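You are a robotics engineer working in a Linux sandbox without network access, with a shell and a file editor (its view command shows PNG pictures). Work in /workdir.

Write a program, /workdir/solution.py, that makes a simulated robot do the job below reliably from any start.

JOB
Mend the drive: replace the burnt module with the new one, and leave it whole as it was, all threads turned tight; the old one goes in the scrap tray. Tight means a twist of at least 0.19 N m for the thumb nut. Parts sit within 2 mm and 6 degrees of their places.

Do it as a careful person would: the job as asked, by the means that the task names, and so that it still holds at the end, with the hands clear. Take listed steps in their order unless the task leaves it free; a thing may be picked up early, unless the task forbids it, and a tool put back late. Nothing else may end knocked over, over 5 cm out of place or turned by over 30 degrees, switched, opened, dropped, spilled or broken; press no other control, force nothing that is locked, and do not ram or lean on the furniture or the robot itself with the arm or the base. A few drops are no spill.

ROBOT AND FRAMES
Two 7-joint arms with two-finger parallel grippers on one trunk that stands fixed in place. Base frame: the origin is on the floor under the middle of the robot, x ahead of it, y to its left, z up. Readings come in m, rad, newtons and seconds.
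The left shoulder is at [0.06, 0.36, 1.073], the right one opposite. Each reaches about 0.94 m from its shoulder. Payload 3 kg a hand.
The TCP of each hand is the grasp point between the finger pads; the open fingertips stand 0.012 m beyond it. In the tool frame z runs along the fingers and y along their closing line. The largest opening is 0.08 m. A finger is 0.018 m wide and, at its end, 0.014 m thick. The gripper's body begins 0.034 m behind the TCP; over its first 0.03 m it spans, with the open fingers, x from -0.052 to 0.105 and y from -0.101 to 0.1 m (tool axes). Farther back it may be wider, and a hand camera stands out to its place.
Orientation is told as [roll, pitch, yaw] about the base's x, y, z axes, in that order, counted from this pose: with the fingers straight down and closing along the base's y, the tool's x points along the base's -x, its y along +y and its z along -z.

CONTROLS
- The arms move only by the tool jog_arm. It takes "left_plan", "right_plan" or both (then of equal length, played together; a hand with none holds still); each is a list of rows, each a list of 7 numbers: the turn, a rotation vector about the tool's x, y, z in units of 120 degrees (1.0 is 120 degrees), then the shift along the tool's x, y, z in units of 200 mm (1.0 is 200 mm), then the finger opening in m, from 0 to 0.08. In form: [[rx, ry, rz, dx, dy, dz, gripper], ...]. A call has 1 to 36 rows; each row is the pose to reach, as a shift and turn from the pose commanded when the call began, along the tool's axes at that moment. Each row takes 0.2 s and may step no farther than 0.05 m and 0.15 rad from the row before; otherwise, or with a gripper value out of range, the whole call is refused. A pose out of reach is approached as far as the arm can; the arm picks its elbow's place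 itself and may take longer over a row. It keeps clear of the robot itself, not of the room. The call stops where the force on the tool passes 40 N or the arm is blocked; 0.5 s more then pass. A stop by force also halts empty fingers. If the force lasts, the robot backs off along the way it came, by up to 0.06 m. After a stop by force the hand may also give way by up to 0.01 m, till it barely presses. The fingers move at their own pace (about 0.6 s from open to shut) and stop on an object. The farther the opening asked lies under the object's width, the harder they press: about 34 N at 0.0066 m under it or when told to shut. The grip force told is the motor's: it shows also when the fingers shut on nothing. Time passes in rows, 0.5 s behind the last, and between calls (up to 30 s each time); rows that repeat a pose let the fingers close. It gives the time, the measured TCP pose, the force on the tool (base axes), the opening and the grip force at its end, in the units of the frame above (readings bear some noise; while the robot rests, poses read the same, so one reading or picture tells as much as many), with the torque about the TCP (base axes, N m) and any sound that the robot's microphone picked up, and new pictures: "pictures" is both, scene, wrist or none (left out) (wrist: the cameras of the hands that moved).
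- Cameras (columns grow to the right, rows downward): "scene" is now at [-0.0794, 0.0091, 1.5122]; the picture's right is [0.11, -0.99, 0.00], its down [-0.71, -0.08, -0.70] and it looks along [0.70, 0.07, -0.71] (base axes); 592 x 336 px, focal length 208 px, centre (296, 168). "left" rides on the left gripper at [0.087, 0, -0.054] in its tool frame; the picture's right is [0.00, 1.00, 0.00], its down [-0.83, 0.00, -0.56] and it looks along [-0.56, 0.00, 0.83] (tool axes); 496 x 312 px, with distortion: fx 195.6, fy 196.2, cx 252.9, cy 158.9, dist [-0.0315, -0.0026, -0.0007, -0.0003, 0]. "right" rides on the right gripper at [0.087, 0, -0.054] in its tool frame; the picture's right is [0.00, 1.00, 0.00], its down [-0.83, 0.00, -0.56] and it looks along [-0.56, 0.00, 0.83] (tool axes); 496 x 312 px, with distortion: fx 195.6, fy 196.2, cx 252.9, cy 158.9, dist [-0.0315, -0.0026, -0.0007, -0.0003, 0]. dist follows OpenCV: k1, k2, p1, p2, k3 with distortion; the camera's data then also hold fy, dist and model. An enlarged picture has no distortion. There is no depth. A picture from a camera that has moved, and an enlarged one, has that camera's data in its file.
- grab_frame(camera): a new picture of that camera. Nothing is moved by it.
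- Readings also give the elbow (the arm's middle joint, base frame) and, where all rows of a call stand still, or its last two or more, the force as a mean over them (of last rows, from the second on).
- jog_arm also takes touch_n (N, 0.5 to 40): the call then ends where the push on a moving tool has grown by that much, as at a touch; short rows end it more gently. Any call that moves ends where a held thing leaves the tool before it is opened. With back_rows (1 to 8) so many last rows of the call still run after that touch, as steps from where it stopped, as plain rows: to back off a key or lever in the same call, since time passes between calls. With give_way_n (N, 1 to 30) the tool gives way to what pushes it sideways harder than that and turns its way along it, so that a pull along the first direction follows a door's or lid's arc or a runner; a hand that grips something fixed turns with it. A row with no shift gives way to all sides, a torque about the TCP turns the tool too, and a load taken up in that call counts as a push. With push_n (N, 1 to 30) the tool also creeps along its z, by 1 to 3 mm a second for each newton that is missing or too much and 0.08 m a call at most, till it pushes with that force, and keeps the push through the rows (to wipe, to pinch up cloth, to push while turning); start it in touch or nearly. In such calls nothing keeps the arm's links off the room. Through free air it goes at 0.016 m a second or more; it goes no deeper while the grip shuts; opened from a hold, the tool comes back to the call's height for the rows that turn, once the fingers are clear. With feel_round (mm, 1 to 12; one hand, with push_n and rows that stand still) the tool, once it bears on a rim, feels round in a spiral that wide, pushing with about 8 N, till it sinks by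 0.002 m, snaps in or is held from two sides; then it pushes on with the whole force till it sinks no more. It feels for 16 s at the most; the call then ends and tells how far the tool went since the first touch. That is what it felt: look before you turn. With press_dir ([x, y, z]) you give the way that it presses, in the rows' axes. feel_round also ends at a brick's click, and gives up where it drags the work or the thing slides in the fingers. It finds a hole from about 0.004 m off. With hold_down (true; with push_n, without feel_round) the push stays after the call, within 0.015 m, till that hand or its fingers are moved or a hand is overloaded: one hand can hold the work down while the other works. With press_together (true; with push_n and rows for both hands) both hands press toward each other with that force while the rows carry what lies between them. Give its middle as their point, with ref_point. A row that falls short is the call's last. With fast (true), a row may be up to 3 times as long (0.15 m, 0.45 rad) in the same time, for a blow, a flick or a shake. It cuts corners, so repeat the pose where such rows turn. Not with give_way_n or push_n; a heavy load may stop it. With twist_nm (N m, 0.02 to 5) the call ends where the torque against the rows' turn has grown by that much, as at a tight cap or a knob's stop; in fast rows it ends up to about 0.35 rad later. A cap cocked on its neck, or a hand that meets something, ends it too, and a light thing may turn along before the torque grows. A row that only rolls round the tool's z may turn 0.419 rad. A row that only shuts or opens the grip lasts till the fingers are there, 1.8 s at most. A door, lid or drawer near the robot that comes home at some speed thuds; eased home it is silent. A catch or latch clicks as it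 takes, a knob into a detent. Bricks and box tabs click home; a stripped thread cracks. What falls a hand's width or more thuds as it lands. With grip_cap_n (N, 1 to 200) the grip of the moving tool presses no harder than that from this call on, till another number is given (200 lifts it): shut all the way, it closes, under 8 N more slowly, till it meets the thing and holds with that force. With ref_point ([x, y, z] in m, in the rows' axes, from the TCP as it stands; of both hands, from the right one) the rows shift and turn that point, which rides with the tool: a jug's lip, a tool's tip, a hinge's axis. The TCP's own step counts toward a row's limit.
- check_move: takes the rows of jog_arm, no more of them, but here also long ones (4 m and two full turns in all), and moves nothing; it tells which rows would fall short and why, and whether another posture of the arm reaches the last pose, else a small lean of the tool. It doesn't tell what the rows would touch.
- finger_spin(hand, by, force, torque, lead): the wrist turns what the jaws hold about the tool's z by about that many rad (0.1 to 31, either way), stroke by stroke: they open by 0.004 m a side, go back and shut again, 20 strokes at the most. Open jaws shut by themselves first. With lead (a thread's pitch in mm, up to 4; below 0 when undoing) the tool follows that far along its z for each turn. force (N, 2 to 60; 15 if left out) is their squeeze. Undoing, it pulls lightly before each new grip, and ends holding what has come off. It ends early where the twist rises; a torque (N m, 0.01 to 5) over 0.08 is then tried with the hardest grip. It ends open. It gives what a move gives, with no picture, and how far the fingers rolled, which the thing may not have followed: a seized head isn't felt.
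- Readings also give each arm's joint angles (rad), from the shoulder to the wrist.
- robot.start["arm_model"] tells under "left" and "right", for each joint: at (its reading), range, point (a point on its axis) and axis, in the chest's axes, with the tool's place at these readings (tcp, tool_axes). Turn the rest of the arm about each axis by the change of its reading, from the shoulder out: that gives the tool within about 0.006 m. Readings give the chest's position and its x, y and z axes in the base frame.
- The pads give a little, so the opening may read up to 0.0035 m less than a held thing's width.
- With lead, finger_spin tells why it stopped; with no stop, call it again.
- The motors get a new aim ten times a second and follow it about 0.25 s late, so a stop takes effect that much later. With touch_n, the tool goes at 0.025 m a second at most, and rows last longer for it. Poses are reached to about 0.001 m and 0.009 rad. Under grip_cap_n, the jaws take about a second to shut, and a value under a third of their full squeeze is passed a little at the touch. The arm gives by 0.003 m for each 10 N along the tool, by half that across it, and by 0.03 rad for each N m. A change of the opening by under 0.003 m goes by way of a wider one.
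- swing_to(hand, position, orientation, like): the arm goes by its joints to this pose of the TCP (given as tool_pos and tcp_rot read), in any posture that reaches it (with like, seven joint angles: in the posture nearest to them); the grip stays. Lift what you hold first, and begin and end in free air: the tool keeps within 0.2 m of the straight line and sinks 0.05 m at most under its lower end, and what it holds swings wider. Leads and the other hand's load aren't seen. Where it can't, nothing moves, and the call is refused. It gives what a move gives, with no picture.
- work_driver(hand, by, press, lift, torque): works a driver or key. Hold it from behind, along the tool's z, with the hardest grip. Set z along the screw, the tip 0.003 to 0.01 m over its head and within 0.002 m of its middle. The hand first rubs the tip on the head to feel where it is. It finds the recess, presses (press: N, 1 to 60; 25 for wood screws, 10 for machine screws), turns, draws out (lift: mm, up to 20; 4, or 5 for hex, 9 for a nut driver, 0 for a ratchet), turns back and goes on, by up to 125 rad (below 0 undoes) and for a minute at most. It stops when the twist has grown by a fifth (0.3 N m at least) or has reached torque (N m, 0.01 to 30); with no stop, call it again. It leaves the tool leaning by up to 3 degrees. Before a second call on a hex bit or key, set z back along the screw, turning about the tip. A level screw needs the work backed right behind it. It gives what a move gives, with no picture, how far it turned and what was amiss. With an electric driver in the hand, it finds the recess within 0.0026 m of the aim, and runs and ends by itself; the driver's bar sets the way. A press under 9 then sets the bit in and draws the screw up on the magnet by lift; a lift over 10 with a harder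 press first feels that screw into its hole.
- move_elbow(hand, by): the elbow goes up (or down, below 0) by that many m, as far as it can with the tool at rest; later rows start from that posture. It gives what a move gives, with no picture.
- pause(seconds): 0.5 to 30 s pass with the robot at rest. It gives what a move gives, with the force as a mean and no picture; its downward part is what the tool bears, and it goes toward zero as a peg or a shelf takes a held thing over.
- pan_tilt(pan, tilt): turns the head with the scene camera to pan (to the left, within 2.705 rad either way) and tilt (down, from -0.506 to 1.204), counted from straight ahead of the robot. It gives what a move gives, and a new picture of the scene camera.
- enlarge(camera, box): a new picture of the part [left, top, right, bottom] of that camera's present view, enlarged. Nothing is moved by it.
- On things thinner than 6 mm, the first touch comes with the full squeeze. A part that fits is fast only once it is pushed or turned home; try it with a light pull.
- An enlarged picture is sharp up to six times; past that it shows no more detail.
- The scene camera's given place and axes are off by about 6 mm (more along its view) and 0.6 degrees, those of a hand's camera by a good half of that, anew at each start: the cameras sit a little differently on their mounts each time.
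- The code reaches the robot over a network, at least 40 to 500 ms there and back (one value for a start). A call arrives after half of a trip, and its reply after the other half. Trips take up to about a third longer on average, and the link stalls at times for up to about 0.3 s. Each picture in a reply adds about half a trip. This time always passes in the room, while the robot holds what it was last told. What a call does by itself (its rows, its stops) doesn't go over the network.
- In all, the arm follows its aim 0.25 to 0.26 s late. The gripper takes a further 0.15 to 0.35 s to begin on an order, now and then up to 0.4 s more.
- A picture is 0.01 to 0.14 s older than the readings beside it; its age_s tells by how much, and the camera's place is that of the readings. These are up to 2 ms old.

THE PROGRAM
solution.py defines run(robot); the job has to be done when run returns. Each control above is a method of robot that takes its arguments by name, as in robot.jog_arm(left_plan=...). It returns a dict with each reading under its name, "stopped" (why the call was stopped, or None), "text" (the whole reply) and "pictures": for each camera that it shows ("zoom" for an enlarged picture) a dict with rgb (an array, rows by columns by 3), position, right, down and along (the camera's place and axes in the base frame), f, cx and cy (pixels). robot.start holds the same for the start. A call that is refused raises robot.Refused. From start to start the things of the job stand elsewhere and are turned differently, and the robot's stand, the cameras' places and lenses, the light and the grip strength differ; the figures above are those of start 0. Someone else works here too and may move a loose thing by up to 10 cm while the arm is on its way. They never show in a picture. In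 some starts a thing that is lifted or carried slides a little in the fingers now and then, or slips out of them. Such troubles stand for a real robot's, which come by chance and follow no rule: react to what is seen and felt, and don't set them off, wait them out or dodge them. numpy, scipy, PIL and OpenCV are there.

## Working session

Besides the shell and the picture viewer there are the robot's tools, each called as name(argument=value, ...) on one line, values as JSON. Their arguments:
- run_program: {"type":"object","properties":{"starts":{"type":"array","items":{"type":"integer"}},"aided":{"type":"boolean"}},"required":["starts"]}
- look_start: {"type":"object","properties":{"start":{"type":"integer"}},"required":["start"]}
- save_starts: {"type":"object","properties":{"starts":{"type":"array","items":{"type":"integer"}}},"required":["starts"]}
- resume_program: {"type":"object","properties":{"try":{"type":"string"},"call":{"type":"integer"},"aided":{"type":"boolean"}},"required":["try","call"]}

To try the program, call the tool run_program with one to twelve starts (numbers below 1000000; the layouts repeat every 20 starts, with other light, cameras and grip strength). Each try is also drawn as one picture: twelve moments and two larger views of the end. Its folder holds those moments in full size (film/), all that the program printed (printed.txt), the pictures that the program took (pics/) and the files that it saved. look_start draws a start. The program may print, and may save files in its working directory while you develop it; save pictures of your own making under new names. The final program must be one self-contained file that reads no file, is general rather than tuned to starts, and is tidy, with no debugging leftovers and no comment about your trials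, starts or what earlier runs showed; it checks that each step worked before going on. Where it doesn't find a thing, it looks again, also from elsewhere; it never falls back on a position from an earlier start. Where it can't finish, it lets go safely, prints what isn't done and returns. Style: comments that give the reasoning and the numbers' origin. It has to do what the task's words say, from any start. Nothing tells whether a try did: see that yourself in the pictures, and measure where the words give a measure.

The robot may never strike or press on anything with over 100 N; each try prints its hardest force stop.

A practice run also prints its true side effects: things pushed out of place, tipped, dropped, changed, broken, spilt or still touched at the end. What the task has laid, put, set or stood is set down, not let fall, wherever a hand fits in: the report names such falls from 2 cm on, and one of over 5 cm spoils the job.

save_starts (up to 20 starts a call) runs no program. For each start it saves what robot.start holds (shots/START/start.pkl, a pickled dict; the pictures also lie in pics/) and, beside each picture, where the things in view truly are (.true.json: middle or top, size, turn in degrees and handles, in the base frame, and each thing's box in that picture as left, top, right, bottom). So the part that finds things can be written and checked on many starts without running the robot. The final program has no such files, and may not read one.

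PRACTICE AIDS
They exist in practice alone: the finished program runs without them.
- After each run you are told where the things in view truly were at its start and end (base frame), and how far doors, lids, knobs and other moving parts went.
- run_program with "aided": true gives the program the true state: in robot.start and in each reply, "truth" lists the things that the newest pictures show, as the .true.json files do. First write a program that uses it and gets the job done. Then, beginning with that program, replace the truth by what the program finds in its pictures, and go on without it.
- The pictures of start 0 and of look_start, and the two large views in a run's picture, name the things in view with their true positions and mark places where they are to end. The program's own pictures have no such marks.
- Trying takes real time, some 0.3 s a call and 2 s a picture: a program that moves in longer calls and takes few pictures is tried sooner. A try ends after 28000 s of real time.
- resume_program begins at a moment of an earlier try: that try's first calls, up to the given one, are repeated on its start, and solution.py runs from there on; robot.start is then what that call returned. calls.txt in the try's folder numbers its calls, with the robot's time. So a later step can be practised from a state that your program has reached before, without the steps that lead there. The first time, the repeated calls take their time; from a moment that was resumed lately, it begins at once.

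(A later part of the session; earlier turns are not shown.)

```bash
cd /workdir; cat lg.sh; for r in 058_start0 058_start15 058_start19; do echo == $r; grep -n -i "force\b.*stop\|stopped\|40 N" runs/$r/log.txt | grep -v "touch" | head -8; cat runs/$r/printed.txt | head -30; done
```

```text
#!/bin/bash
# lg.sh RUN FROM TO : compact log between two call numbers
awk -v a=${2:-0} -v b=${3:-99999} '{n=substr($2,2)+0; if(n>=a && n<=b) print}' runs/$1/log.txt | grep -v -e "> travel" -e "> spot" -e "> inspect" -e "> nut_h" -e "> release" -e "< spot True" | sed -E 's/ +/ /g; s/ cpu [0-9.]+//; s/STOP stopped in row ([0-9]+) \(left hand\): the force on the tool chan/TOUCH\1/; s/\[ /[/g; s/ \]/]/g; s/^ //' | cut -c1-190
== 058_start0
Trying again, as the second nut slipped out of the fingers.
DRAG second nut z -0 tilt 1 hand [ 7. -0.] part [ 3. -1. -0.] tilt 1
Trying again, as the burnt module slipped out of the fingers.
DRAG burnt module z 0 tilt 179 hand [12. 15.] part [12. 13. -0.] tilt 179
Trying again, as the new module slipped out of the fingers.
DRAG new module z 1 tilt 162 hand [-11.  64.] part [-2.  7. -5.] tilt 179
The drive is mended, both nuts are tight and the burnt module lies in the scrap tray.
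== 058_start15
687: 842.9 #321       match m151_321_new_module 0.40 n78 e1.8 (757.3 -174.7 754.0 y-132.8 t180.0) ERR [282.3 -46.7  -8. ] y88.2 tilt 0 cpu 1.3
784: 995.9 #362         jog n22 rz1.50 d [-30.1   7.5  55.9] g42.0  -> [605.9 -15.5 811.1] j7 -0.98 gap 41.8 F [1.7, 1.0, 1.8] Tz -0.03 STOP stopped in row 22 (left hand): the force on the tool passed its limit  
785: 995.9 #362         !! TROUBLE the arm was stopped: stopped in row 22 (left hand): the force on the tool passed its limit at 40 N (the readings are from after the stop); the commanded pose is now the measured one
786: 995.9 #362 PRINT Trying again, as the arm was stopped: stopped in row 22 (left hand): the force on the tool passed its limit at 40 N (the readings are from after the stop); the commanded pose is now the measured one.
802:1041.6 #368       jog n4 rz-0.00 d [-12.2 -27.9  10.3] g42.0  -> [ 5.988e+02 -4.000e-01  8.037e+02] j7 -0.97 gap 41.7 F [-0.4, -1.0, 0.7] Tz 0.04 STOP stopped in row 4 (left hand): the force on the tool passed its limit a 
803:1041.6 #368       !! TROUBLE the arm was stopped: stopped in row 4 (left hand): the force on the tool passed its limit at 40 N (the readings are from after the stop); the commanded pose is now the measured one
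804:1041.6 #368 PRINT Trying again, as the arm was stopped: stopped in row 4 (left hand): the force on the tool passed its limit at 40 N (the readings are from after the stop); the commanded pose is now the measured one.
1188:1416.1 #559     jog n1 rz0.00 d [0. 0. 0.] g0.0 {'push_n': 5, 'feel_round': 3} -> [611.1  22.5 844.2] j7 1.40 gap 23.2 F [-0.9, -0.1, 0.0] Tz 0.01 STOP stopped in row 1 (left hand): it sank and bears again, or is held from 
Trying again, as the second nut slipped out of the fingers.
DRAG second nut z -0 tilt 179 hand [22. 12.] part [14.  6.  0.] tilt 180
Trying again, as the burnt module slipped out of the fingers.
DRAG burnt module z 19 tilt 0 hand [54. 45.] part [53. 44. -0.] tilt 0
Trying again, as the new module slipped out of the fingers.
Trying again, as the new module slipped out of the fingers.
Trying again, as there is no room for the fingers round the new module.
Trying again, as the arm was stopped: stopped in row 22 (left hand): the force on the tool passed its limit at 40 N (the readings are from after the stop); the commanded pose is now the measured one.
Trying again, as the arm was stopped: stopped in row 4 (left hand): the force on the tool passed its limit at 40 N (the readings are from after the stop); the commanded pose is now the measured one.
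The drive is mended, both nuts are tight and the burnt module lies in the scrap tray.
== 058_start19
268: 324.6 #143       jog n14 rz0.79 d [ 244.8 -138.8   93. ] g0.0  -> [754.9  72.2 870.3] j7 0.72 gap 0.0 F [0.1, 0.1, 0.0] Tz -0.02 STOP stopped in row 1 (left hand): the held thing left the tool; the comman 
285: 330.3 #147       match m047_147_heat_sink 0.40 n235 e3.0 (727.0 129.2 785.0 y19.4 t90.0) ERR [-26.   45.9  -1. ] y0.4 tilt 0 cpu 3.0
372: 447.2 #185       match m066_185_burnt_module 0.40 n45 e1.3 (747.5 -152.1 740.0 y23.7 t0.0) ERR [   3.5 -258.1  -20. ] y2.7 tilt 0 cpu 1.1
826: 999.1 #401           jog n5 rz-0.00 d [-4.6 -0.5  2.6] g0.0  -> [704.9 170.8 812.2] j7 -0.82 gap 48.9 F [-0.2, 0.8, -0.8] Tz -0.01 STOP stopped in row 5 (left hand): the force on the tool passed its limit a 
827: 999.1 #401           !! TROUBLE the arm was stopped: stopped in row 5 (left hand): the force on the tool passed its limit at 40 N (the readings are from after the stop); the commanded pose is now the measured one
828: 999.1 #401 PRINT Trying again, as the arm was stopped: stopped in row 5 (left hand): the force on the tool passed its limit at 40 N (the readings are from after the stop); the commanded pose is now the measured one.
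1115:1307.6 #550     jog n1 rz0.00 d [0. 0. 0.] g0.0 {'push_n': 5, 'feel_round': 3} -> [721.3  59.3 847.6] j7 1.22 gap 23.4 F [-0.1, 1.1, 1.0] Tz -0.01 STOP stopped in row 1 (left hand): it sank and bears again, or is held from 
1229:1422.8 #605     jog n1 rz0.00 d [0. 0. 0.] g0.0 {'push_n': 5, 'feel_round': 3} -> [785.2  85.4 844.9] j7 1.38 gap 23.4 F [-1.7, 0.0, 1.1] Tz 0.0 STOP stopped in row 1 (left hand): it sank and bears again, or is held from 
Trying again, as the heat sink slipped out of the fingers.
Trying again, as the burnt module slipped out of the fingers.
DRAG burnt module z 20 tilt 0 hand [60. 35.] part [59. 35. -0.] tilt 1
Trying again, as the new module slipped out of the fingers.
DRAG new module z -0 tilt 0 hand [ -9. -10.] part [-10. -10.  -0.] tilt 0
Trying again, as the fan slipped out of the fingers.
DRAG fan z -0 tilt 180 hand [-0. 15.] part [ 0. 15. -0.] tilt 180
Trying again, as the arm was stopped: stopped in row 5 (left hand): the force on the tool passed its limit at 40 N (the readings are from after the stop); the commanded pose is now the measured one.
The drive is mended, both nuts are tight and the burnt module lies in the scrap tray.
```

```bash
cd /workdir; ./lg.sh 058_start15 345 375; echo ======; ./lg.sh 058_start19 385 408
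```

```text
913.4 #345 jog n1 rz0.00 d [0. 0. 0.] g42.4 -> [572.6 19.1 786.9] j7 -0.56 gap 42.9 F [0.4, -0.2, -0.5] Tz -0.04 
915.1 #346 jog n4 rz0.00 d [-3.4 0. -11.5] g42.4 -> [571.3 20.5 799.4] j7 -0.56 gap 42.9 F [-0.1, 0.4, 0.3] Tz 0.02 
915.1 #346 !! TROUBLE the new module slipped out of the fingers
915.1 #346 PRINT Trying again, as the new module slipped out of the fingers.
915.1 #346 > recover
916.5 #347 jog n1 rz0.00 d [0. 0. 0.] g35.0 -> [571.1 20.4 799.1] j7 -0.56 gap 34.8 F [-0.8, 0.2, -0.2] Tz 0.0 
918.2 #348 jog n4 rz0.00 d [-8.5 0. -28.8] g35.0 -> [571.3 19.3 830.1] j7 -0.55 gap 34.8 F [-0.4, 0.0, -0.4] Tz 0.01 
918.2 #348 > fit new module
918.2 #348 > pick new module
918.2 #348 > seek new module
920.2 #349 jog n5 rz0.18 d [-18.3 6. -109.2] g35.0 -> [568.5 34.1 938.5] j7 -0.56 gap 34.8 F [-0.2, -0.5, -0.1] Tz -0.01 
920.2 #350 match m162_350_drive 0.62 n908 e12.7 (582.3 5.2 740.0 y-145.7 t0.0) ERR [0.3 0.2 0.] y0.3 tilt 0
920.2 #350 match m163_350_new_module 0.75 n163 e7.0 (581.6 5.5 760.0 y34.3 t0.0) ERR [-0.4 0.5 -0.] y0.3 tilt 0
920.2 #350 match m164_350_new_module 0.32 n46 e0.8 (1136.4 -2.8 755.9 y13.8 t90.0) ERR [556. -14.6 -11.1] y-20.2 tilt 0
920.2 #350 match m165_350_new_module 0.29 n44 e0.6 (1019.3 52.8 759.8 y85.8 t90.0) ERR [437.8 54.7 -7.2] y51.8 tilt 0
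920.2 #350 match m166_350_new_module 0.36 n46 e1.1 (775.0 -387.1 759.8 y29.0 t90.0) ERR [199.1 -388.8 -7.2] y-5.0 tilt 0
920.2 #350 match m167_350_new_module 0.34 n47 e1.0 (1073.3 46.3 755.9 y-43.4 t90.0) ERR [486.5 36.2 -11.1] y-77.4 tilt 0
920.2 #351 match m168_351_new_module 0.79 n208 e8.5 (581.3 6.7 762.2 y-145.8 t1.1) ERR [-0.7 1.6 2.2] y0.2 tilt 0
920.2 #351 match m169_351_new_module 0.76 n211 e8.1 (581.9 5.6 760.0 y34.2 t0.0) ERR [-0.1 0.6 -0.] y0.2 tilt 0
920.2 #351 match m170_351_new_module 0.22 n69 e0.1 (560.4 -35.0 796.9 y-155.8 t90.0) ERR [-28. -42.9 29.9] y-9.8 tilt 0
920.2 #351 match m171_351_new_module 0.04 n85 e-1.5 (629.5 16.1 775.8 y33.7 t90.0) ERR [51.3 5.3 8.8] y-0.3 tilt 0
920.2 #351 match m172_351_new_module 0.16 n178 e-0.6 (510.1 -7.8 793.0 y124.7 t90.0) ERR [-66.2 -8.8 26.] y-89.3 tilt 0
920.2 #351 > confirm new module
937.0 #352 jog n17 rz-1.85 d [-3.040e+01 1.000e-01 1.118e+02] g80.0 -> [581.1 5. 827.4] j7 1.18 gap 79.6 F [0.3, -0.2, -0.4] Tz 0.02 
942.4 #354 jog n19 rz2.10 d [-0.1 0.6 -31.3] g80.0 -> [581.6 6.5 858.5] j7 -0.72 gap 79.6 F [1.0, -0.6, -0.6] Tz -0.02 
947.7 #356 jog n19 rz2.10 d [-0. 0.1 32.4] g80.0 -> [580.6 6.8 826.7] j7 -2.59 gap 79.6 F [-0.5, -0.2, -0.7] Tz 0.01 
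947.7 #357 match m173_357_new_module 0.69 n571 e11.7 (581.8 4.9 759.6 y34.3 t0.9) ERR [-0.1 -0.1 -0.4] y0.3 tilt 0
947.7 #357 < confirm True (581.8 4.9 759.6 y-145.7 t0.9) ERR [-0.1 -0.1 -0.4] y0.3 tilt 0
947.7 #357 INJECT drag new module (581.8 4.9 759.6 y-145.7 t0.9)
947.7 #357 > drag_out new module
947.7 #357 !! TROUBLE there is no room for the fingers round the new module
947.7 #357 PRINT Trying again, as there is no room for the fingers round the new module.
947.7 #357 > recover
957.6 #358 jog n1 rz0.00 d [0. 0. 0.] g80.0 -> [580.6 6.7 826.7] j7 -2.59 gap 79.6 F [0.1, 0.5, 0.6] Tz -0.01 
959.3 #359 jog n4 rz-0.00 d [0. 0.1 -30.] g80.0 -> [581.6 7. 855.7] j7 -2.61 gap 79.6 F [0.7, 0.8, -0.1] Tz 0.0 
959.3 #359 > fit new module
959.3 #359 > pick new module
964.8 #360 jog n23 rz-2.53 d [1. 1.9 -3.1] g80.0 -> [581. 4.8 859.1] j7 -0.32 gap 79.6 F [0.2, 0.5, -0.2] Tz 0.01 
964.8 #361 match m174_361_new_module 0.78 n194 e8.1 (581.6 5.0 759.6 y-145.8 t0.9) ERR [-0.3 0. -0.4] y0.2 tilt 0
964.8 #361 > loose_grip new module
964.8 #361 < loose (587.5 8.9 777.7 y-145.8 t140.0) lean -40 w 32.0 rest 0.00
964.8 #361 > take new module
995.9 #362 jog n22 rz1.50 d [-30.1 7.5 55.9] g42.0 -> [605.9 -15.5 811.1] j7 -0.98 gap 41.8 F [1.7, 1.0, 1.8] Tz -0.03 STOP stopped in row 22 (left hand): the force on the tool passed its li
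995.9 #362 !! TROUBLE the arm was stopped: stopped in row 22 (left hand): the force on the tool passed its limit at 40 N (the readings are from after the stop); the commanded pose is now the
995.9 #362 PRINT Trying again, as the arm was stopped: stopped in row 22 (left hand): the force on the tool passed its limit at 40 N (the readings are from after the stop); the commanded pos
995.9 #362 > recover
997.2 #363 jog n1 rz0.00 d [0. 0. 0.] g51.8 -> [605.8 -15.5 811.] j7 -0.99 gap 51.7 F [0.7, -0.2, -0.2] Tz -0.01 
998.9 #364 jog n4 rz-0.00 d [19.2 -0.3 -23.] g51.8 -> [605.1 -15. 841.5] j7 -1.02 gap 51.7 F [0.0, -0.6, 0.1] Tz -0.03 
998.9 #364 > fit new module
998.9 #364 > pick new module
1004.2 #365 jog n22 rz-1.51 d [4.6 -29.9 -18.2] g80.0 -> [581.7 5.2 858.6] j7 -0.30 gap 79.8 F [-0.6, 0.2, -0.5] Tz 0.02 
1004.2 #366 match m175_366_new_module 0.76 n192 e7.7 (581.6 5.2 759.6 y-145.6 t0.9) ERR [-0.3 0.2 -0.4] y0.4 tilt 0
1004.2 #366 > loose_grip new module
1004.2 #366 < loose (587.5 9.1 777.7 y-145.6 t140.0) lean -40 w 32.0 rest 0.00
1004.2 #366 > take new module
1039.7 #367 jog n22 rz1.50 d [-30.1 6.4 55.5] g42.0 -> [608. -15.7 808.3] j7 -0.99 gap 41.7 F [6.5, 2.5, 11.5] Tz -0.18 
1041.6 #368 jog n4 rz-0.00 d [-12.2 -27.9 10.3] g42.0 -> [5.988e+02 -4.000e-01 8.037e+02] j7 -0.97 gap 41.7 F [-0.4, -1.0, 0.7] Tz 0.04 STOP stopped in row 4 (left hand): the force on the to
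1041.6 #368 !! TROUBLE the arm was stopped: stopped in row 4 (left hand): the force on the tool passed its limit at 40 N (the readings are from after the stop); the commanded pose is now the
1041.6 #368 PRINT Trying again, as the arm was stopped: stopped in row 4 (left hand): the force on the tool passed its limit at 40 N (the readings are from after the stop); the commanded pos
1041.6 #368 > recover
1042.9 #369 jog n1 rz0.00 d [0. 0. 0.] g51.7 -> [5.990e+02 -4.000e-01 8.041e+02] j7 -0.96 gap 51.6 F [0.0, 0.3, 0.5] Tz 0.0 
1044.6 #370 jog n4 rz-0.00 d [18.7 -0.2 -23.5] g51.7 -> [599.7 0. 833.9] j7 -1.00 gap 51.6 F [0.8, -0.2, 0.8] Tz -0.02 
1044.6 #370 > fit new module
1044.6 #370 > pick new module
1044.6 #370 > seek new module
1048.5 #371 jog n15 rz-1.32 d [61.3 -44.7 -86.5] g51.7 -> [567.8 33. 940.9] j7 -0.53 gap 51.6 F [-0.2, 0.3, 0.5] Tz -0.02 
1048.5 #372 match m176_372_drive 0.61 n902 e12.4 (581.9 2.7 740.0 y-147.4 t0.0) ERR [-0.1 -0.3 0.] y0.6 tilt 0
1048.5 #372 match m177_372_new_module 0.75 n165 e7.0 (581.2 2.9 760.0 y32.4 t0.0) ERR [0.2 0.9 -0.] y0.4 tilt 0
1048.5 #372 match m178_372_new_module 0.25 n94 e0.4 (946.7 36.8 809.6 y2.3 t0.0) ERR [365.7 34.8 49.6] y-29.7 tilt 0
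1048.5 #372 match m179_372_new_module 0.33 n28 e0.7 (1038.7 49.5 759.8 y79.8 t90.0) ERR [458.9 54.4 -7.2] y47.8 tilt 0
1048.5 #372 match m180_372_new_module 0.35 n48 e1.1 (775.2 -386.5 759.8 y29.3 t90.0) ERR [200.3 -385.1 -7.2] y-2.7 tilt 0
1048.5 #372 match m181_372_new_module 0.35 n48 e1.0 (964.5 61.3 807.0 y-35.4 t90.0) ERR [379.4 53.6 40.] y-67.4 tilt 0
1048.5 #373 match m182_373_new_module 0.79 n212 e8.5 (580.9 4.0 762.3 y-147.4 t1.1) ERR [-0.1 1.9 2.3] y0.6 tilt 0
1048.5 #373 match m183_373_new_module 0.73 n204 e7.6 (581.4 2.8 760.0 y32.5 t0.0) ERR [0.4 0.8 -0.] y0.5 tilt 0
1048.5 #373 match m184_373_new_module 0.34 n64 e1.1 (559.5 -34.4 796.9 y-140.9 t90.0) ERR [-26.9 -40.8 29.9] y7.1 tilt 0
1048.5 #373 match m185_373_new_module 0.35 n215 e2.2 (601.3 66.0 760.0 y32.4 t0.0) ERR [20.3 64. -0.] y0.4 tilt 0
1048.5 #373 match m186_373_new_module 0.04 n96 e-1.5 (630.6 13.5 775.8 y28.1 t90.0) ERR [52.9 5.3 8.8] y-3.9 tilt 0
1048.5 #373 match m187_373_new_module 0.24 n97 e0.4 (519.7 20.6 793.0 y-57.8 t90.0) ERR [-67.3 14.8 26.] y-89.8 tilt 0
1048.5 #373 > confirm new module
1066.2 #374 jog n17 rz-1.85 d [-32.4 0.3 114.2] g80.0 -> [581.7 3.8 826.3] j7 1.22 gap 79.5 F [-0.1, -0.7, -0.2] Tz 0.0 
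======
944.0 #385 jog n20 rz2.10 d [-1.6 -0.6 0.5] g80.0 -> [718.5 174.8 804.5] j7 -0.83 gap 80.1 F [-0.2, 0.6, 0.2] Tz 0.0 
948.6 #387 jog n19 rz2.10 d [-0.4 -1.6 -0.2] g80.0 -> [716.8 175. 805.3] j7 -2.70 gap 80.1 F [-0.1, 0.4, 0.1] Tz -0.01 
948.6 #388 match m169_388_fan 0.76 n1079 e18.3 (717.2 173.9 754.6 y-168.8 t179.8) ERR [0.2 -0.1 0.1] y0.2 tilt 180
948.6 #388 < confirm True (717.2 173.9 754.6 y11.2 t179.8) ERR [0.2 -0.1 0.1] y0.2 tilt 180
948.6 #388 > loose_grip fan
948.6 #388 < loose (711.8 201.4 757.9 y-78.8 t150.0) lean 30 w 50.0 rest 1.00
948.6 #388 > take fan
981.3 #389 jog n17 rz-1.77 d [-6.5 -27.1 21.4] g64.0 -> [711.2 200.9 785.] j7 -1.71 gap 63.9 F [-0.2, 0.3, -0.2] Tz -0.01 
982.3 #390 jog n2 rz0.00 d [5.9 0.7 9.6] g64.0 -> [712.2 202. 774.7] j7 -1.72 gap 63.9 F [-0.1, -0.7, -0.3] Tz 0.02 
983.1 #391 jog n1 rz-0.00 d [0. -0.5 1.1] g64.0 -> [711.5 200.9 772.4] j7 -1.72 gap 63.9 F [0.1, 0.1, 0.4] Tz 0.01 
983.9 #392 jog n1 rz-0.00 d [-0.3 0.4 -1.3] g64.0 -> [712. 201.6 772.9] j7 -1.73 gap 63.9 F [0.1, 1.1, 0.5] Tz 0.0 
985.3 #393 jog n4 rz-0.00 d [7.4 -0.2 13.] g64.0 {'touch_n': 10} -> [712. 201.7 756.8] j7 -1.73 gap 63.9 F [1.0, -1.1, 0.3] Tz 0.0 
986.1 #394 jog n1 rz-0.00 d [-0.8 -0.3 -0.8] g64.0 -> [711.3 201.6 758.8] j7 -1.73 gap 63.9 F [-0.7, 0.6, 0.2] Tz -0.01 
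987.0 #395 jog n1 rz-0.00 d [0.2 0.4 0.9] g64.0 -> [712.3 201.3 757.6] j7 -1.74 gap 63.9 F [0.3, 0.0, 0.0] Tz 0.01 
988.7 #396 jog n1 rz0.00 d [0. 0. 0.] g0.0 -> [712.4 201.5 757.6] j7 -1.74 gap 48.9 F [0.1, -0.1, -0.4] Tz 0.0 
988.7 #396 > lift
990.1 #397 jog n4 rz0.00 d [-8.6 -0.1 -14.7] g0.0 {'touch_n': 8} -> [711.9 200.5 775.1] j7 -1.72 gap 48.9 F [-0.1, 0.7, -0.4] Tz -0.02 
990.1 #398 match m170_398_fan 0.70 n128 e5.7 (718.1 170.2 767.6 y11.1 t169.6) ERR [0.8 -1.5 -4.8] y0.1 tilt 180
990.1 #398 < held True fan tool off grip [0. 31.4 16.3] [103.6 103.5 -38.5] ERR [0.8 -1.5 -4.8] y0.1 tilt 180
990.1 #398 > park
996.7 #399 jog n25 rz0.84 d [-42.3 -12.6 -20.9] g0.0 -> [705.4 171.8 814.8] j7 -0.96 gap 48.9 F [-0.2, -0.2, -0.6] Tz 0.03 
996.7 #400 match m171_400_fan 0.75 n137 e6.5 (703.5 169.7 784.2 y-35.0 t100.7) ERR [-0.4 -0.2 -2.2] y-1.0 tilt 100
996.7 #400 < held True fan tool off grip [-0.2 -30.5 17.5] [-110.5 110.4 29.3] ERR [-0.4 -0.2 -2.2] y-1.0 tilt 100
996.7 #400 > set_down
999.1 #401 jog n5 rz-0.00 d [-4.6 -0.5 2.6] g0.0 -> [704.9 170.8 812.2] j7 -0.82 gap 48.9 F [-0.2, 0.8, -0.8] Tz -0.01 STOP stopped in row 5 (left hand): the force on the tool passed its lim
999.1 #401 !! TROUBLE the arm was stopped: stopped in row 5 (left hand): the force on the tool passed its limit at 40 N (the readings are from after the stop); the commanded pose is now the 
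999.1 #401 PRINT Trying again, as the arm was stopped: stopped in row 5 (left hand): the force on the tool passed its limit at 40 N (the readings are from after the stop); the commanded pose
999.1 #401 > recover
999.1 #401 > park
1003.0 #402 jog n14 rz-0.39 d [-97.9 -39.5 -170.7] g0.0 -> [562.5 28.9 812.2] j7 -0.60 gap 48.9 F [0.0, -0.1, -0.1] Tz -0.01 
1003.0 #403 match m172_403_fan 0.77 n164 e7.3 (561.9 31.9 781.3 y-31.1 t90.1) ERR [-0.5 0.2 -2.7] y-42.1 tilt 90
1003.0 #403 < held True fan tool off grip [-0.2 -30.5 17.5] [-110.5 110.4 29.3] ERR [-0.5 0.2 -2.7] y-42.1 tilt 90
1003.0 #403 > set_down
1006.4 #404 jog n11 rz-0.00 d [-17.2 -0.3 10.8] g0.0 {'touch_n': 5} -> [562. 30.1 793.2] j7 -0.59 gap 48.9 F [-0.6, 0.5, -0.4] Tz -0.03 
1007.9 #405 jog n1 rz0.00 d [0. 0. 0.] g59.9 -> [562.1 30.4 792.6] j7 -0.59 gap 60.0 F [-0.2, 0.4, 0.1] Tz 0.03 
1009.3 #406 jog n4 rz0.00 d [26.4 -0.1 -15.4] g59.9 -> [562.6 30.2 824.1] j7 -0.61 gap 60.0 F [-0.1, -0.1, -0.6] Tz 0.02 
1009.3 #406 > fit fan
1009.3 #406 > pick fan
1009.3 #406 > seek fan
1012.1 #407 jog n10 rz-0.22 d [116.3 -8.1 -30.5] g59.9 -> [547.9 60.8 937.3] j7 -0.63 gap 60.0 F [0.4, -0.9, -1.1] Tz -0.01 
1012.1 #408 match m173_408_drive 0.56 n990 e11.3 (757.0 71.6 740.0 y-160.3 t0.0) ERR [1. -0.4 0.] y0.7 tilt 0
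1012.1 #408 match m174_408_fan 0.63 n278 e7.2 (561.5 33.2 765.0 y-169.5 t90.0) ERR [0.2 -0.5 0.] y-0.5 tilt 90
1012.1 #408 match m175_408_fan 0.33 n93 e1.2 (652.9 -113.9 769.0 y-66.3 t90.0) ERR [86.1 -157.9 4.] y-77.3 tilt 90
1012.1 #408 match m176_408_fan 0.19 n150 e-0.1 (704.0 -157.3 744.0 y41.6 t0.0) ERR [144. -198.3 -13.5] y30.6 tilt 90
1012.1 #408 match m177_408_fan 0.28 n112 e0.8 (763.5 -161.2 769.0 y138.6 t90.0) ERR [208.4 -196.6 4.] y-52.4 tilt 90
1012.1 #408 match m178_408_fan 0.38 n72 e1.5 (744.6 -89.4 788.0 y-144.4 t90.0) ERR [178.5 -134.8 23.] y24.6 tilt 90
```

```bash
cd /workdir; cat src/g_job.py | sed -n 420,733p
```

```text
        else:
            self.travel(raised(seated(), mouth + SPARE + 0.002))
        stride = (MM, 1.6 * MM if is_module else MM)  # of further tries round the aim; the socket leaves that much
        for miss in np.array([(0, 0), (0, 0), (0, 1), (0, -1), (1, 0), (-1, 0)]) * stride:
            self.line_up(lambda: raised(seated(), mouth + 0.004))
            self.check_hold()
            target = frame(self.drive.pose[:3, :2] @ miss) @ seated()
            self.settle(raised(target, mouth + 0.002))  # the joints stick, and a longer way down may stray
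            short = self.touch(raised(target, max(mouth - 0.005, 0)), 10, step=1.5 * MM)
            if short < 2 * MM and not is_module:
                short = self.touch(target, 12, step=4 * MM)
            if short < 2 * MM:
                self.touch(raised(target, -1.5 * MM), 6, step=MM)
                break
            self.go(raised(self.hand.pose, target[2, 3] + mouth + 0.006 - self.hand.pose[2, 3]), step=0.005)
        else:
            raise Trouble(f"the {thing.name} doesn't go down to its place")
        thing.put(self.drive.pose @ seat, self.hand)
        self.release(self.drive)
        self.check_seated(thing)

    def check_hold(self):
        """A load that has slid far is better set down and taken anew."""
        distance, angle = min((apart(inv(self.held.local), grip) for grip in self.held.grips), key=lambda gap: gap[1])
        if distance > 0.007 or angle > 8 * DEG:
            raise Trouble(f"the {self.held.name} has slid in the fingers")

    def check_seated(self, thing):
        """See that a part sits within the 2 mm and 6 degrees that are asked. If not, a look from aside decides."""
        believed = thing.local
        for swing in (0, np.copysign(0.7, WRIST_MIDDLE - self.hand.wrist)):
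            self.hover(thing, yaw_of(self.hand.pose) + swing)
            view = self.look_at(self.drive)
            if not self.find_drive(view):
                view = self.look_at(self.drive)
            thing.local = believed
            if self.spot(thing, view):
                distance, angle = apart(thing.local, thing.seat)
                if distance < 1.9 * MM and abs(wrap(angle, np.pi)) < 5 * DEG:
                    return
        raise Trouble(f"the {thing.name} isn't seen in its place")

    # ------------------------------------------------------------ the nuts

    def slide_drive(self, way):
        """Take the whole drive by its stack and slide it along the mat."""
        fan = self.layers[1]
        cloud, relief = hand_cloud(WIDE), self.bench.relief([], 0)
        grip = min((grip @ turn((0, lean, 0)) for grip in fan.grips for lean in (0, -0.17, 0.17)),
                   key=lambda grip: self.awkwardness(fan.pose @ grip, cloud, relief))
        self.hover(self.drive, yaw_of(fan.pose @ grip))
        if not self.find_drive():
            raise Trouble("the drive was moved")
        target = raised(fan.pose @ grip, 0.001)
        short = max(0, stretch_of(target) - STRETCHED)  # the wide fingers make up for what the arm lacks
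        target[:2, 3] -= short * (target[:2, 3] - SHOULDER) / length(target[:2, 3] - SHOULDER)
        self.travel(raised(target, 0.04), WIDE)
        self.settle(raised(target, 0.028))
        if self.touch(target, 10, step=4 * MM) > 3 * MM:
            raise Trouble("the fingers met something on the way to the drive")
        self.hand.grip(0.0)
        start, before = self.hand.pose, self.drive.pose
        self.go(raised(start, 0.002), frame(way) @ raised(start, 0.002), frame(way) @ start, step=0.003)
        self.drive.put(frame((self.hand.pose - start)[:3, 3] * (1, 1, 0)) @ before)
        self.dragged += (self.drive.pose - before)[:3, 3]
        self.hand.grip(0.07)
        self.go(raised(self.hand.pose, 0.045), step=0.015)
        self.hover(self.drive, yaw_of(self.hand.pose))
        self.find_drive()

    def bring_within_reach(self):
        """Turning a nut needs the hand upright over it, which a stretched arm can't do."""
        far = max((carry(self.drive.pose, nut.seat[:3, 3])[:2] - SHOULDER for nut in self.nuts), key=length)
        if length(far) > REACH + 0.008:
            self.slide_drive(-np.array([*far, 0]) * (1 - (REACH - 0.002) / length(far)))

    def slide_back(self):
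        """Leave the drive within 2 cm of where it stood; the last bit may be beyond the arm."""
        if length(self.dragged) > 0.03:
            self.slide_drive(self.dragged * (0.02 / length(self.dragged) - 1))

    def nut_grip(self, nut, wrist):
        """The tool pose at the nut, on its flats, with the last joint as near to that angle as they allow."""
        yaw = bearing(nut.middle) + wrist
        return tool(carry(nut.pose, nut.grips[0][:3, 3]), yaw + wrap(yaw_of(nut.pose) - yaw, np.pi / 4))

    def find_flats(self, wrist):
        """Across its corners the nut is 1.5 mm wider, and the hold is unsteady; roll towards that wrist angle then."""
        self.hand.grip(NUT_HOLD)
        if self.hand.gap > 0.0246:
            self.hand.roll(np.copysign(np.pi / 8, wrap(wrist_of(self.hand.pose) - wrist)), NUT_OPEN)

    def straddle(self, nut, wrist):
        """Bring the open fingers round a nut on its stud. False if none is seen there from any side."""
        for heading in (wrist, WRIST_MIDDLE, 2 * WRIST_MIDDLE - wrist, wrist):
            self.bring_within_reach()
            self.travel(raised(self.nut_grip(nut, heading), 0.04), 0.06)
            view = self.look_at(self.drive)
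            if self.find_drive(view) and self.nut_height(nut, view) is not None:
                break
        else:
            nut.lose()
            return False
        target = self.nut_grip(nut, wrist)
        if heading != wrist:
            self.travel(raised(target, 0.04))
        self.go(raised(target, 0.016), opening=NUT_OPEN + 0.003)
        self.settle(raised(target, 0.016))
        if self.touch(target, 10, step=4 * MM) > 3 * MM:
            raise Trouble(f"the fingers met something on the way to the {nut.name}")
        self.settle(target)
        return True

    def unscrew(self, nut):
        """Undo a nut stroke by stroke until a light pull lifts it, and set it aside."""
        if nut.carrier is not self.drive or not self.straddle(nut, WRIST_MIDDLE - WRIST_PLAY):
            return self.set_aside(nut)
        self.find_flats(WRIST_MIDDLE - WRIST_PLAY)
        turns_left = THREAD + 0.2 - max(0, nut.local[2, 3] - nut.seat[2, 3]) / PITCH
        for stroke in range(15):
            if self.hand.roll(-STROKE, NUT_HOLD if stroke else 0.0, PITCH):  # the first one breaks it loose
                raise Trouble(f"the {nut.name} doesn't turn")
            turns_left -= STROKE / (2 * np.pi)
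            if turns_left < 0:  # a free nut may stop a pull too, as its side load on the stud falls away
                on_thread = self.hand.pose
                if any(self.touch(raised(on_thread, 6 * MM), 3.5, step=MM) > -2.5 * MM for _ in range(3)):
                    break
                self.hand.move(on_thread)
            self.hand.roll(STROKE, NUT_OPEN)
        else:
            raise Trouble(f"the {nut.name} doesn't come off")
        self.shut_on(nut, nut.grips[0], nut.width)
        self.lift()
        self.inspect_load()
        return self.park()

    def start_nut(self, nut):
        """Set a nut on its stud and turn it until the thread has taken it."""
        self.bring_within_reach()
        self.pick(nut)
        stud = nut.seat[:3, 3] * (1, 1, 0) + UP * STUD_TOP * MM

        def over_stud(height):
            tip = carry(self.drive.pose, stud) + UP * height
            upright = tool((0, 0, 0), bearing(tip) + WRIST_MIDDLE + WRIST_PLAY)
            return frame(tip - carry(upright, nut.local[:3, 3])) @ upright

        self.travel(over_stud(SPARE + 0.002))
        self.line_up(lambda: over_stud(0.004))
        if length(nut.local[:2, 3]) > 3.5 * MM or nut.local[2, 3] > 0.022 or np.pi - tilt_of(nut.local) > 4 * DEG:
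            raise Trouble(f"the {nut.name} has slid in the fingers")
        # Over the stud it sinks by 4 mm. If it bears on the tip instead, the hand feels round for the hole.
        if self.touch(over_stud(-0.006), 5, step=1.5 * MM) > 4 * MM:
            self.hand.grip(0.0, push_n=5, feel_round=3)
            self.check_load()
        if (self.hand.pose - over_stud(-0.006))[2, 3] > 4 * MM:
            raise Trouble(f"the {nut.name} doesn't go onto its stud")
        axis = [float(nut.local[0, 3]), 0.0, 0.0]
        self.turns[nut] = 0.0
        self.screw(nut, STROKE, 0.0, step=0.3, push_n=4, ref_point=axis)
        self.check_load()
        nut.put(standing([*carry(self.drive.pose, stud)[:2], nut.pose[2, 3]], yaw_of(self.hand.pose)), self.drive)
        self.hand.roll(-STROKE, NUT_OPEN, ref_point=axis)

    def screw(self, nut, angle, opening, **options):
        """Roll the hand with the nut and count how far that went. Returns why it was stopped, if so."""
        heading, wrist = yaw_of(self.hand.pose), self.hand.wrist
        stopped = self.hand.roll(angle, opening, **options)
        roughly = wrist - self.hand.wrist  # the other joints take a small part of the turn
        self.turns[nut] += (roughly + wrap(heading - yaw_of(self.hand.pose) - roughly)) / (2 * np.pi)
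        return stopped

    def screw_on(self, nut):
        """Run a nut down to just over the guard.

        The stack stands on the narrow module, so a nut that goes farther alone tips it and jams. There is
        no twist to tell of that, so the turns are counted. The pictures, good to some 0.6 mm, are too
        coarse for it, but they show if the count is out by a whole turn.
        """
        if nut.carrier is not self.drive or not self.straddle(nut, WRIST_MIDDLE + WRIST_PLAY):
            self.start_nut(nut)
        misses, stops = [], 0
        for _ in range(16):
            view = self.look_at(self.drive)
            height = self.nut_height(nut, view) if self.find_drive(view) else None
            if height is None:
                raise Trouble(f"the {nut.name} isn't seen on its stud")
            misses.append(THREAD - height / PITCH - self.turns[nut])
            if len(misses) > 2 and abs(np.median(misses[-3:])) > 1.1:
                self.turns[nut] += np.median(misses[-3:])
                misses = []
            left = (THREAD - 0.04 - self.turns[nut]) * 2 * np.pi
            if height < 1.5 * MM and (left < 0.15 or stops):
                return
            if stops > 1:
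                self.unscrew(nut)
                raise Trouble(f"the {nut.name} was cocked")
            if left < 0.15:
                continue
            target = tool(carry(nut.pose, nut.grips[0][:3, 3]), yaw_of(self.hand.pose))
            if apart(self.hand.pose, target)[0] > 0.8 * MM:
                self.go(target)
            self.hand.grip(NUT_HOLD)
            before = self.turns[nut]
            options = {"push_n": 4, "step": 0.3} if height > 5.6 * MM else {"twist_nm": 0.12, "pitch": PITCH}
            stops = stops + 1 if self.screw(nut, min(left, STROKE), NUT_HOLD, **options) else 0
            nut.put(standing(nut.pose[:3, 3], yaw_of(self.hand.pose)), self.drive)
            flats = int(8 * (self.turns[nut] - before) + 0.2)
            self.hand.roll(-flats * np.pi / 4, NUT_OPEN)
        raise Trouble(f"the {nut.name} doesn't run down")

    def wring(self):
        """Turn in small steps until the nut sets the full twist against the resting hand. False at the wrist's end.

        The twist rises by about 0.6 N m a radian. If it stays over 0.33 N m for eight steps, or the
        nut's corners begin to spread the pads, no more is to be had, and that is well over what is asked.
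        """
        twists, gap = [0.0], self.hand.gap
        while self.hand.wrist > WRIST_MIDDLE - WRIST_PLAY:
            if self.hand.roll(0.12 if len(twists) > 1 and twists[-1] < 0.22 else 0.05, 0.0, PITCH) or len(twists) > 80:
                raise Trouble("the hand can't turn the nut")
            twists.append(self.hand.twist)
            high = sum(twist > 0.33 for twist in twists)
            if high > 7 or (high > 1 and (np.mean(twists[-2:]) > TIGHT or self.hand.gap > gap + 0.5 * MM)):
                return True
        return False

    def tighten(self, nut):
        near = apart(self.hand.pose, self.nut_grip(nut, wrist_of(self.hand.pose)))[0] < 3 * MM
        if not near and not self.straddle(nut, WRIST_MIDDLE + WRIST_PLAY):
            raise Trouble(f"the {nut.name} isn't seen on its stud")
        for _ in range(3):
            self.find_flats(WRIST_MIDDLE)
            self.hand.grip(0.0)
            self.hand.advance(BEAR_DOWN)
            tight = self.wring()
            self.hand.advance(-BEAR_DOWN)
            nut.put(standing(nut.pose[:3, 3], yaw_of(self.hand.pose)), self.drive)
            if tight:
                self.hand.grip(NUT_OPEN)
                return self.go(raised(self.hand.pose, 0.03), step=0.01)
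            self.hand.roll(-STROKE, NUT_OPEN)
        raise Trouble(f"the {nut.name} doesn't get tight")

    # ------------------------------------------------------------ all of it

    def recover(self):
        """Empty the hand and get it clear, whatever it was doing."""
        self.check_load()
        if self.held:
            if self.is_on_drive(self.held) and self.held.pose[2, 3] < BENCH + STUD_TOP * MM + 0.005:
                self.lift()
            self.park()
        else:
            self.hand.grip(min(WIDE, max(self.hand.gap + 0.01, NUT_OPEN)))
            self.go(raised(self.hand.pose, 0.03), step=0.008)

    def attempt(self, action, *arguments, tries=8):
        for left in reversed(range(tries)):
            try:
                if left < tries - 1:
                    self.recover()
                return action(*arguments)
            except (Trouble, self.robot.Refused) as trouble:
                if not left:
                    raise Trouble(trouble) from trouble
                print(f"Trying again, as {trouble}.")

    def finish(self):
        """Check the whole once more. A finger may hide a nut, so there are looks from other sides."""
        self.check_seated(self.layers[-1])
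        nuts = self.nuts
        for wrist in (0, 1.5, -1.5):
            self.hover(self.drive, bearing(self.drive.middle) + WRIST_MIDDLE + wrist)
            view = self.look_at(self.drive)
            if self.find_drive(view):
                heights = [self.nut_height(nut, view) for nut in nuts]
                nuts = [nut for nut, height in zip(nuts, heights) if height is None or height > 1.5 * MM]
            if not nuts:
                return
        raise Trouble(f"the {nuts[0].name} isn't seen down on the guard")

    def withdraw(self):
        self.travel(tool(within_reach([*(self.hand.pose[:2, 3] + SHOULDER) / 2 + (0.15, 0), BENCH + 0.3]), 0), WIDE)

    def steps(self):
        return [("find the things", self.get_bearings),
                *((f"take the {nut.name} off", self.unscrew, nut) for nut in self.nuts),
                *((f"lift the {part.name} off", self.set_aside, part) for part in reversed(self.layers)),
                ("scrap the burnt module", self.scrap, self.burnt),
                *((f"fit the {part.name}", self.fit, part) for part in (self.new, *self.layers)),
                *((f"screw the {nut.name} on", self.screw_on, nut) for nut in self.nuts),
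                *((f"tighten the {nut.name}", self.tighten, nut) for nut in reversed(self.nuts)),
                ("slide the drive back", self.slide_back),
                ("check the drive", self.finish)]


def run(robot):
    job = Job(robot)
    steps = job.steps()
    try:
        while steps:
            job.attempt(*steps[0][1:])
            steps.pop(0)
    except Trouble as trouble:
        print(f"Stopped, as {trouble}. Not done: " + "; ".join(step[0] for step in steps))
    try:
        if steps:
            job.attempt(job.recover, tries=2)
        job.attempt(job.withdraw, tries=2)
    except Trouble:
        print("The hand can't be taken clear.")
    if not steps:
        print("The drive is mended, both nuts are tight and the burnt module lies in the scrap tray.")
```

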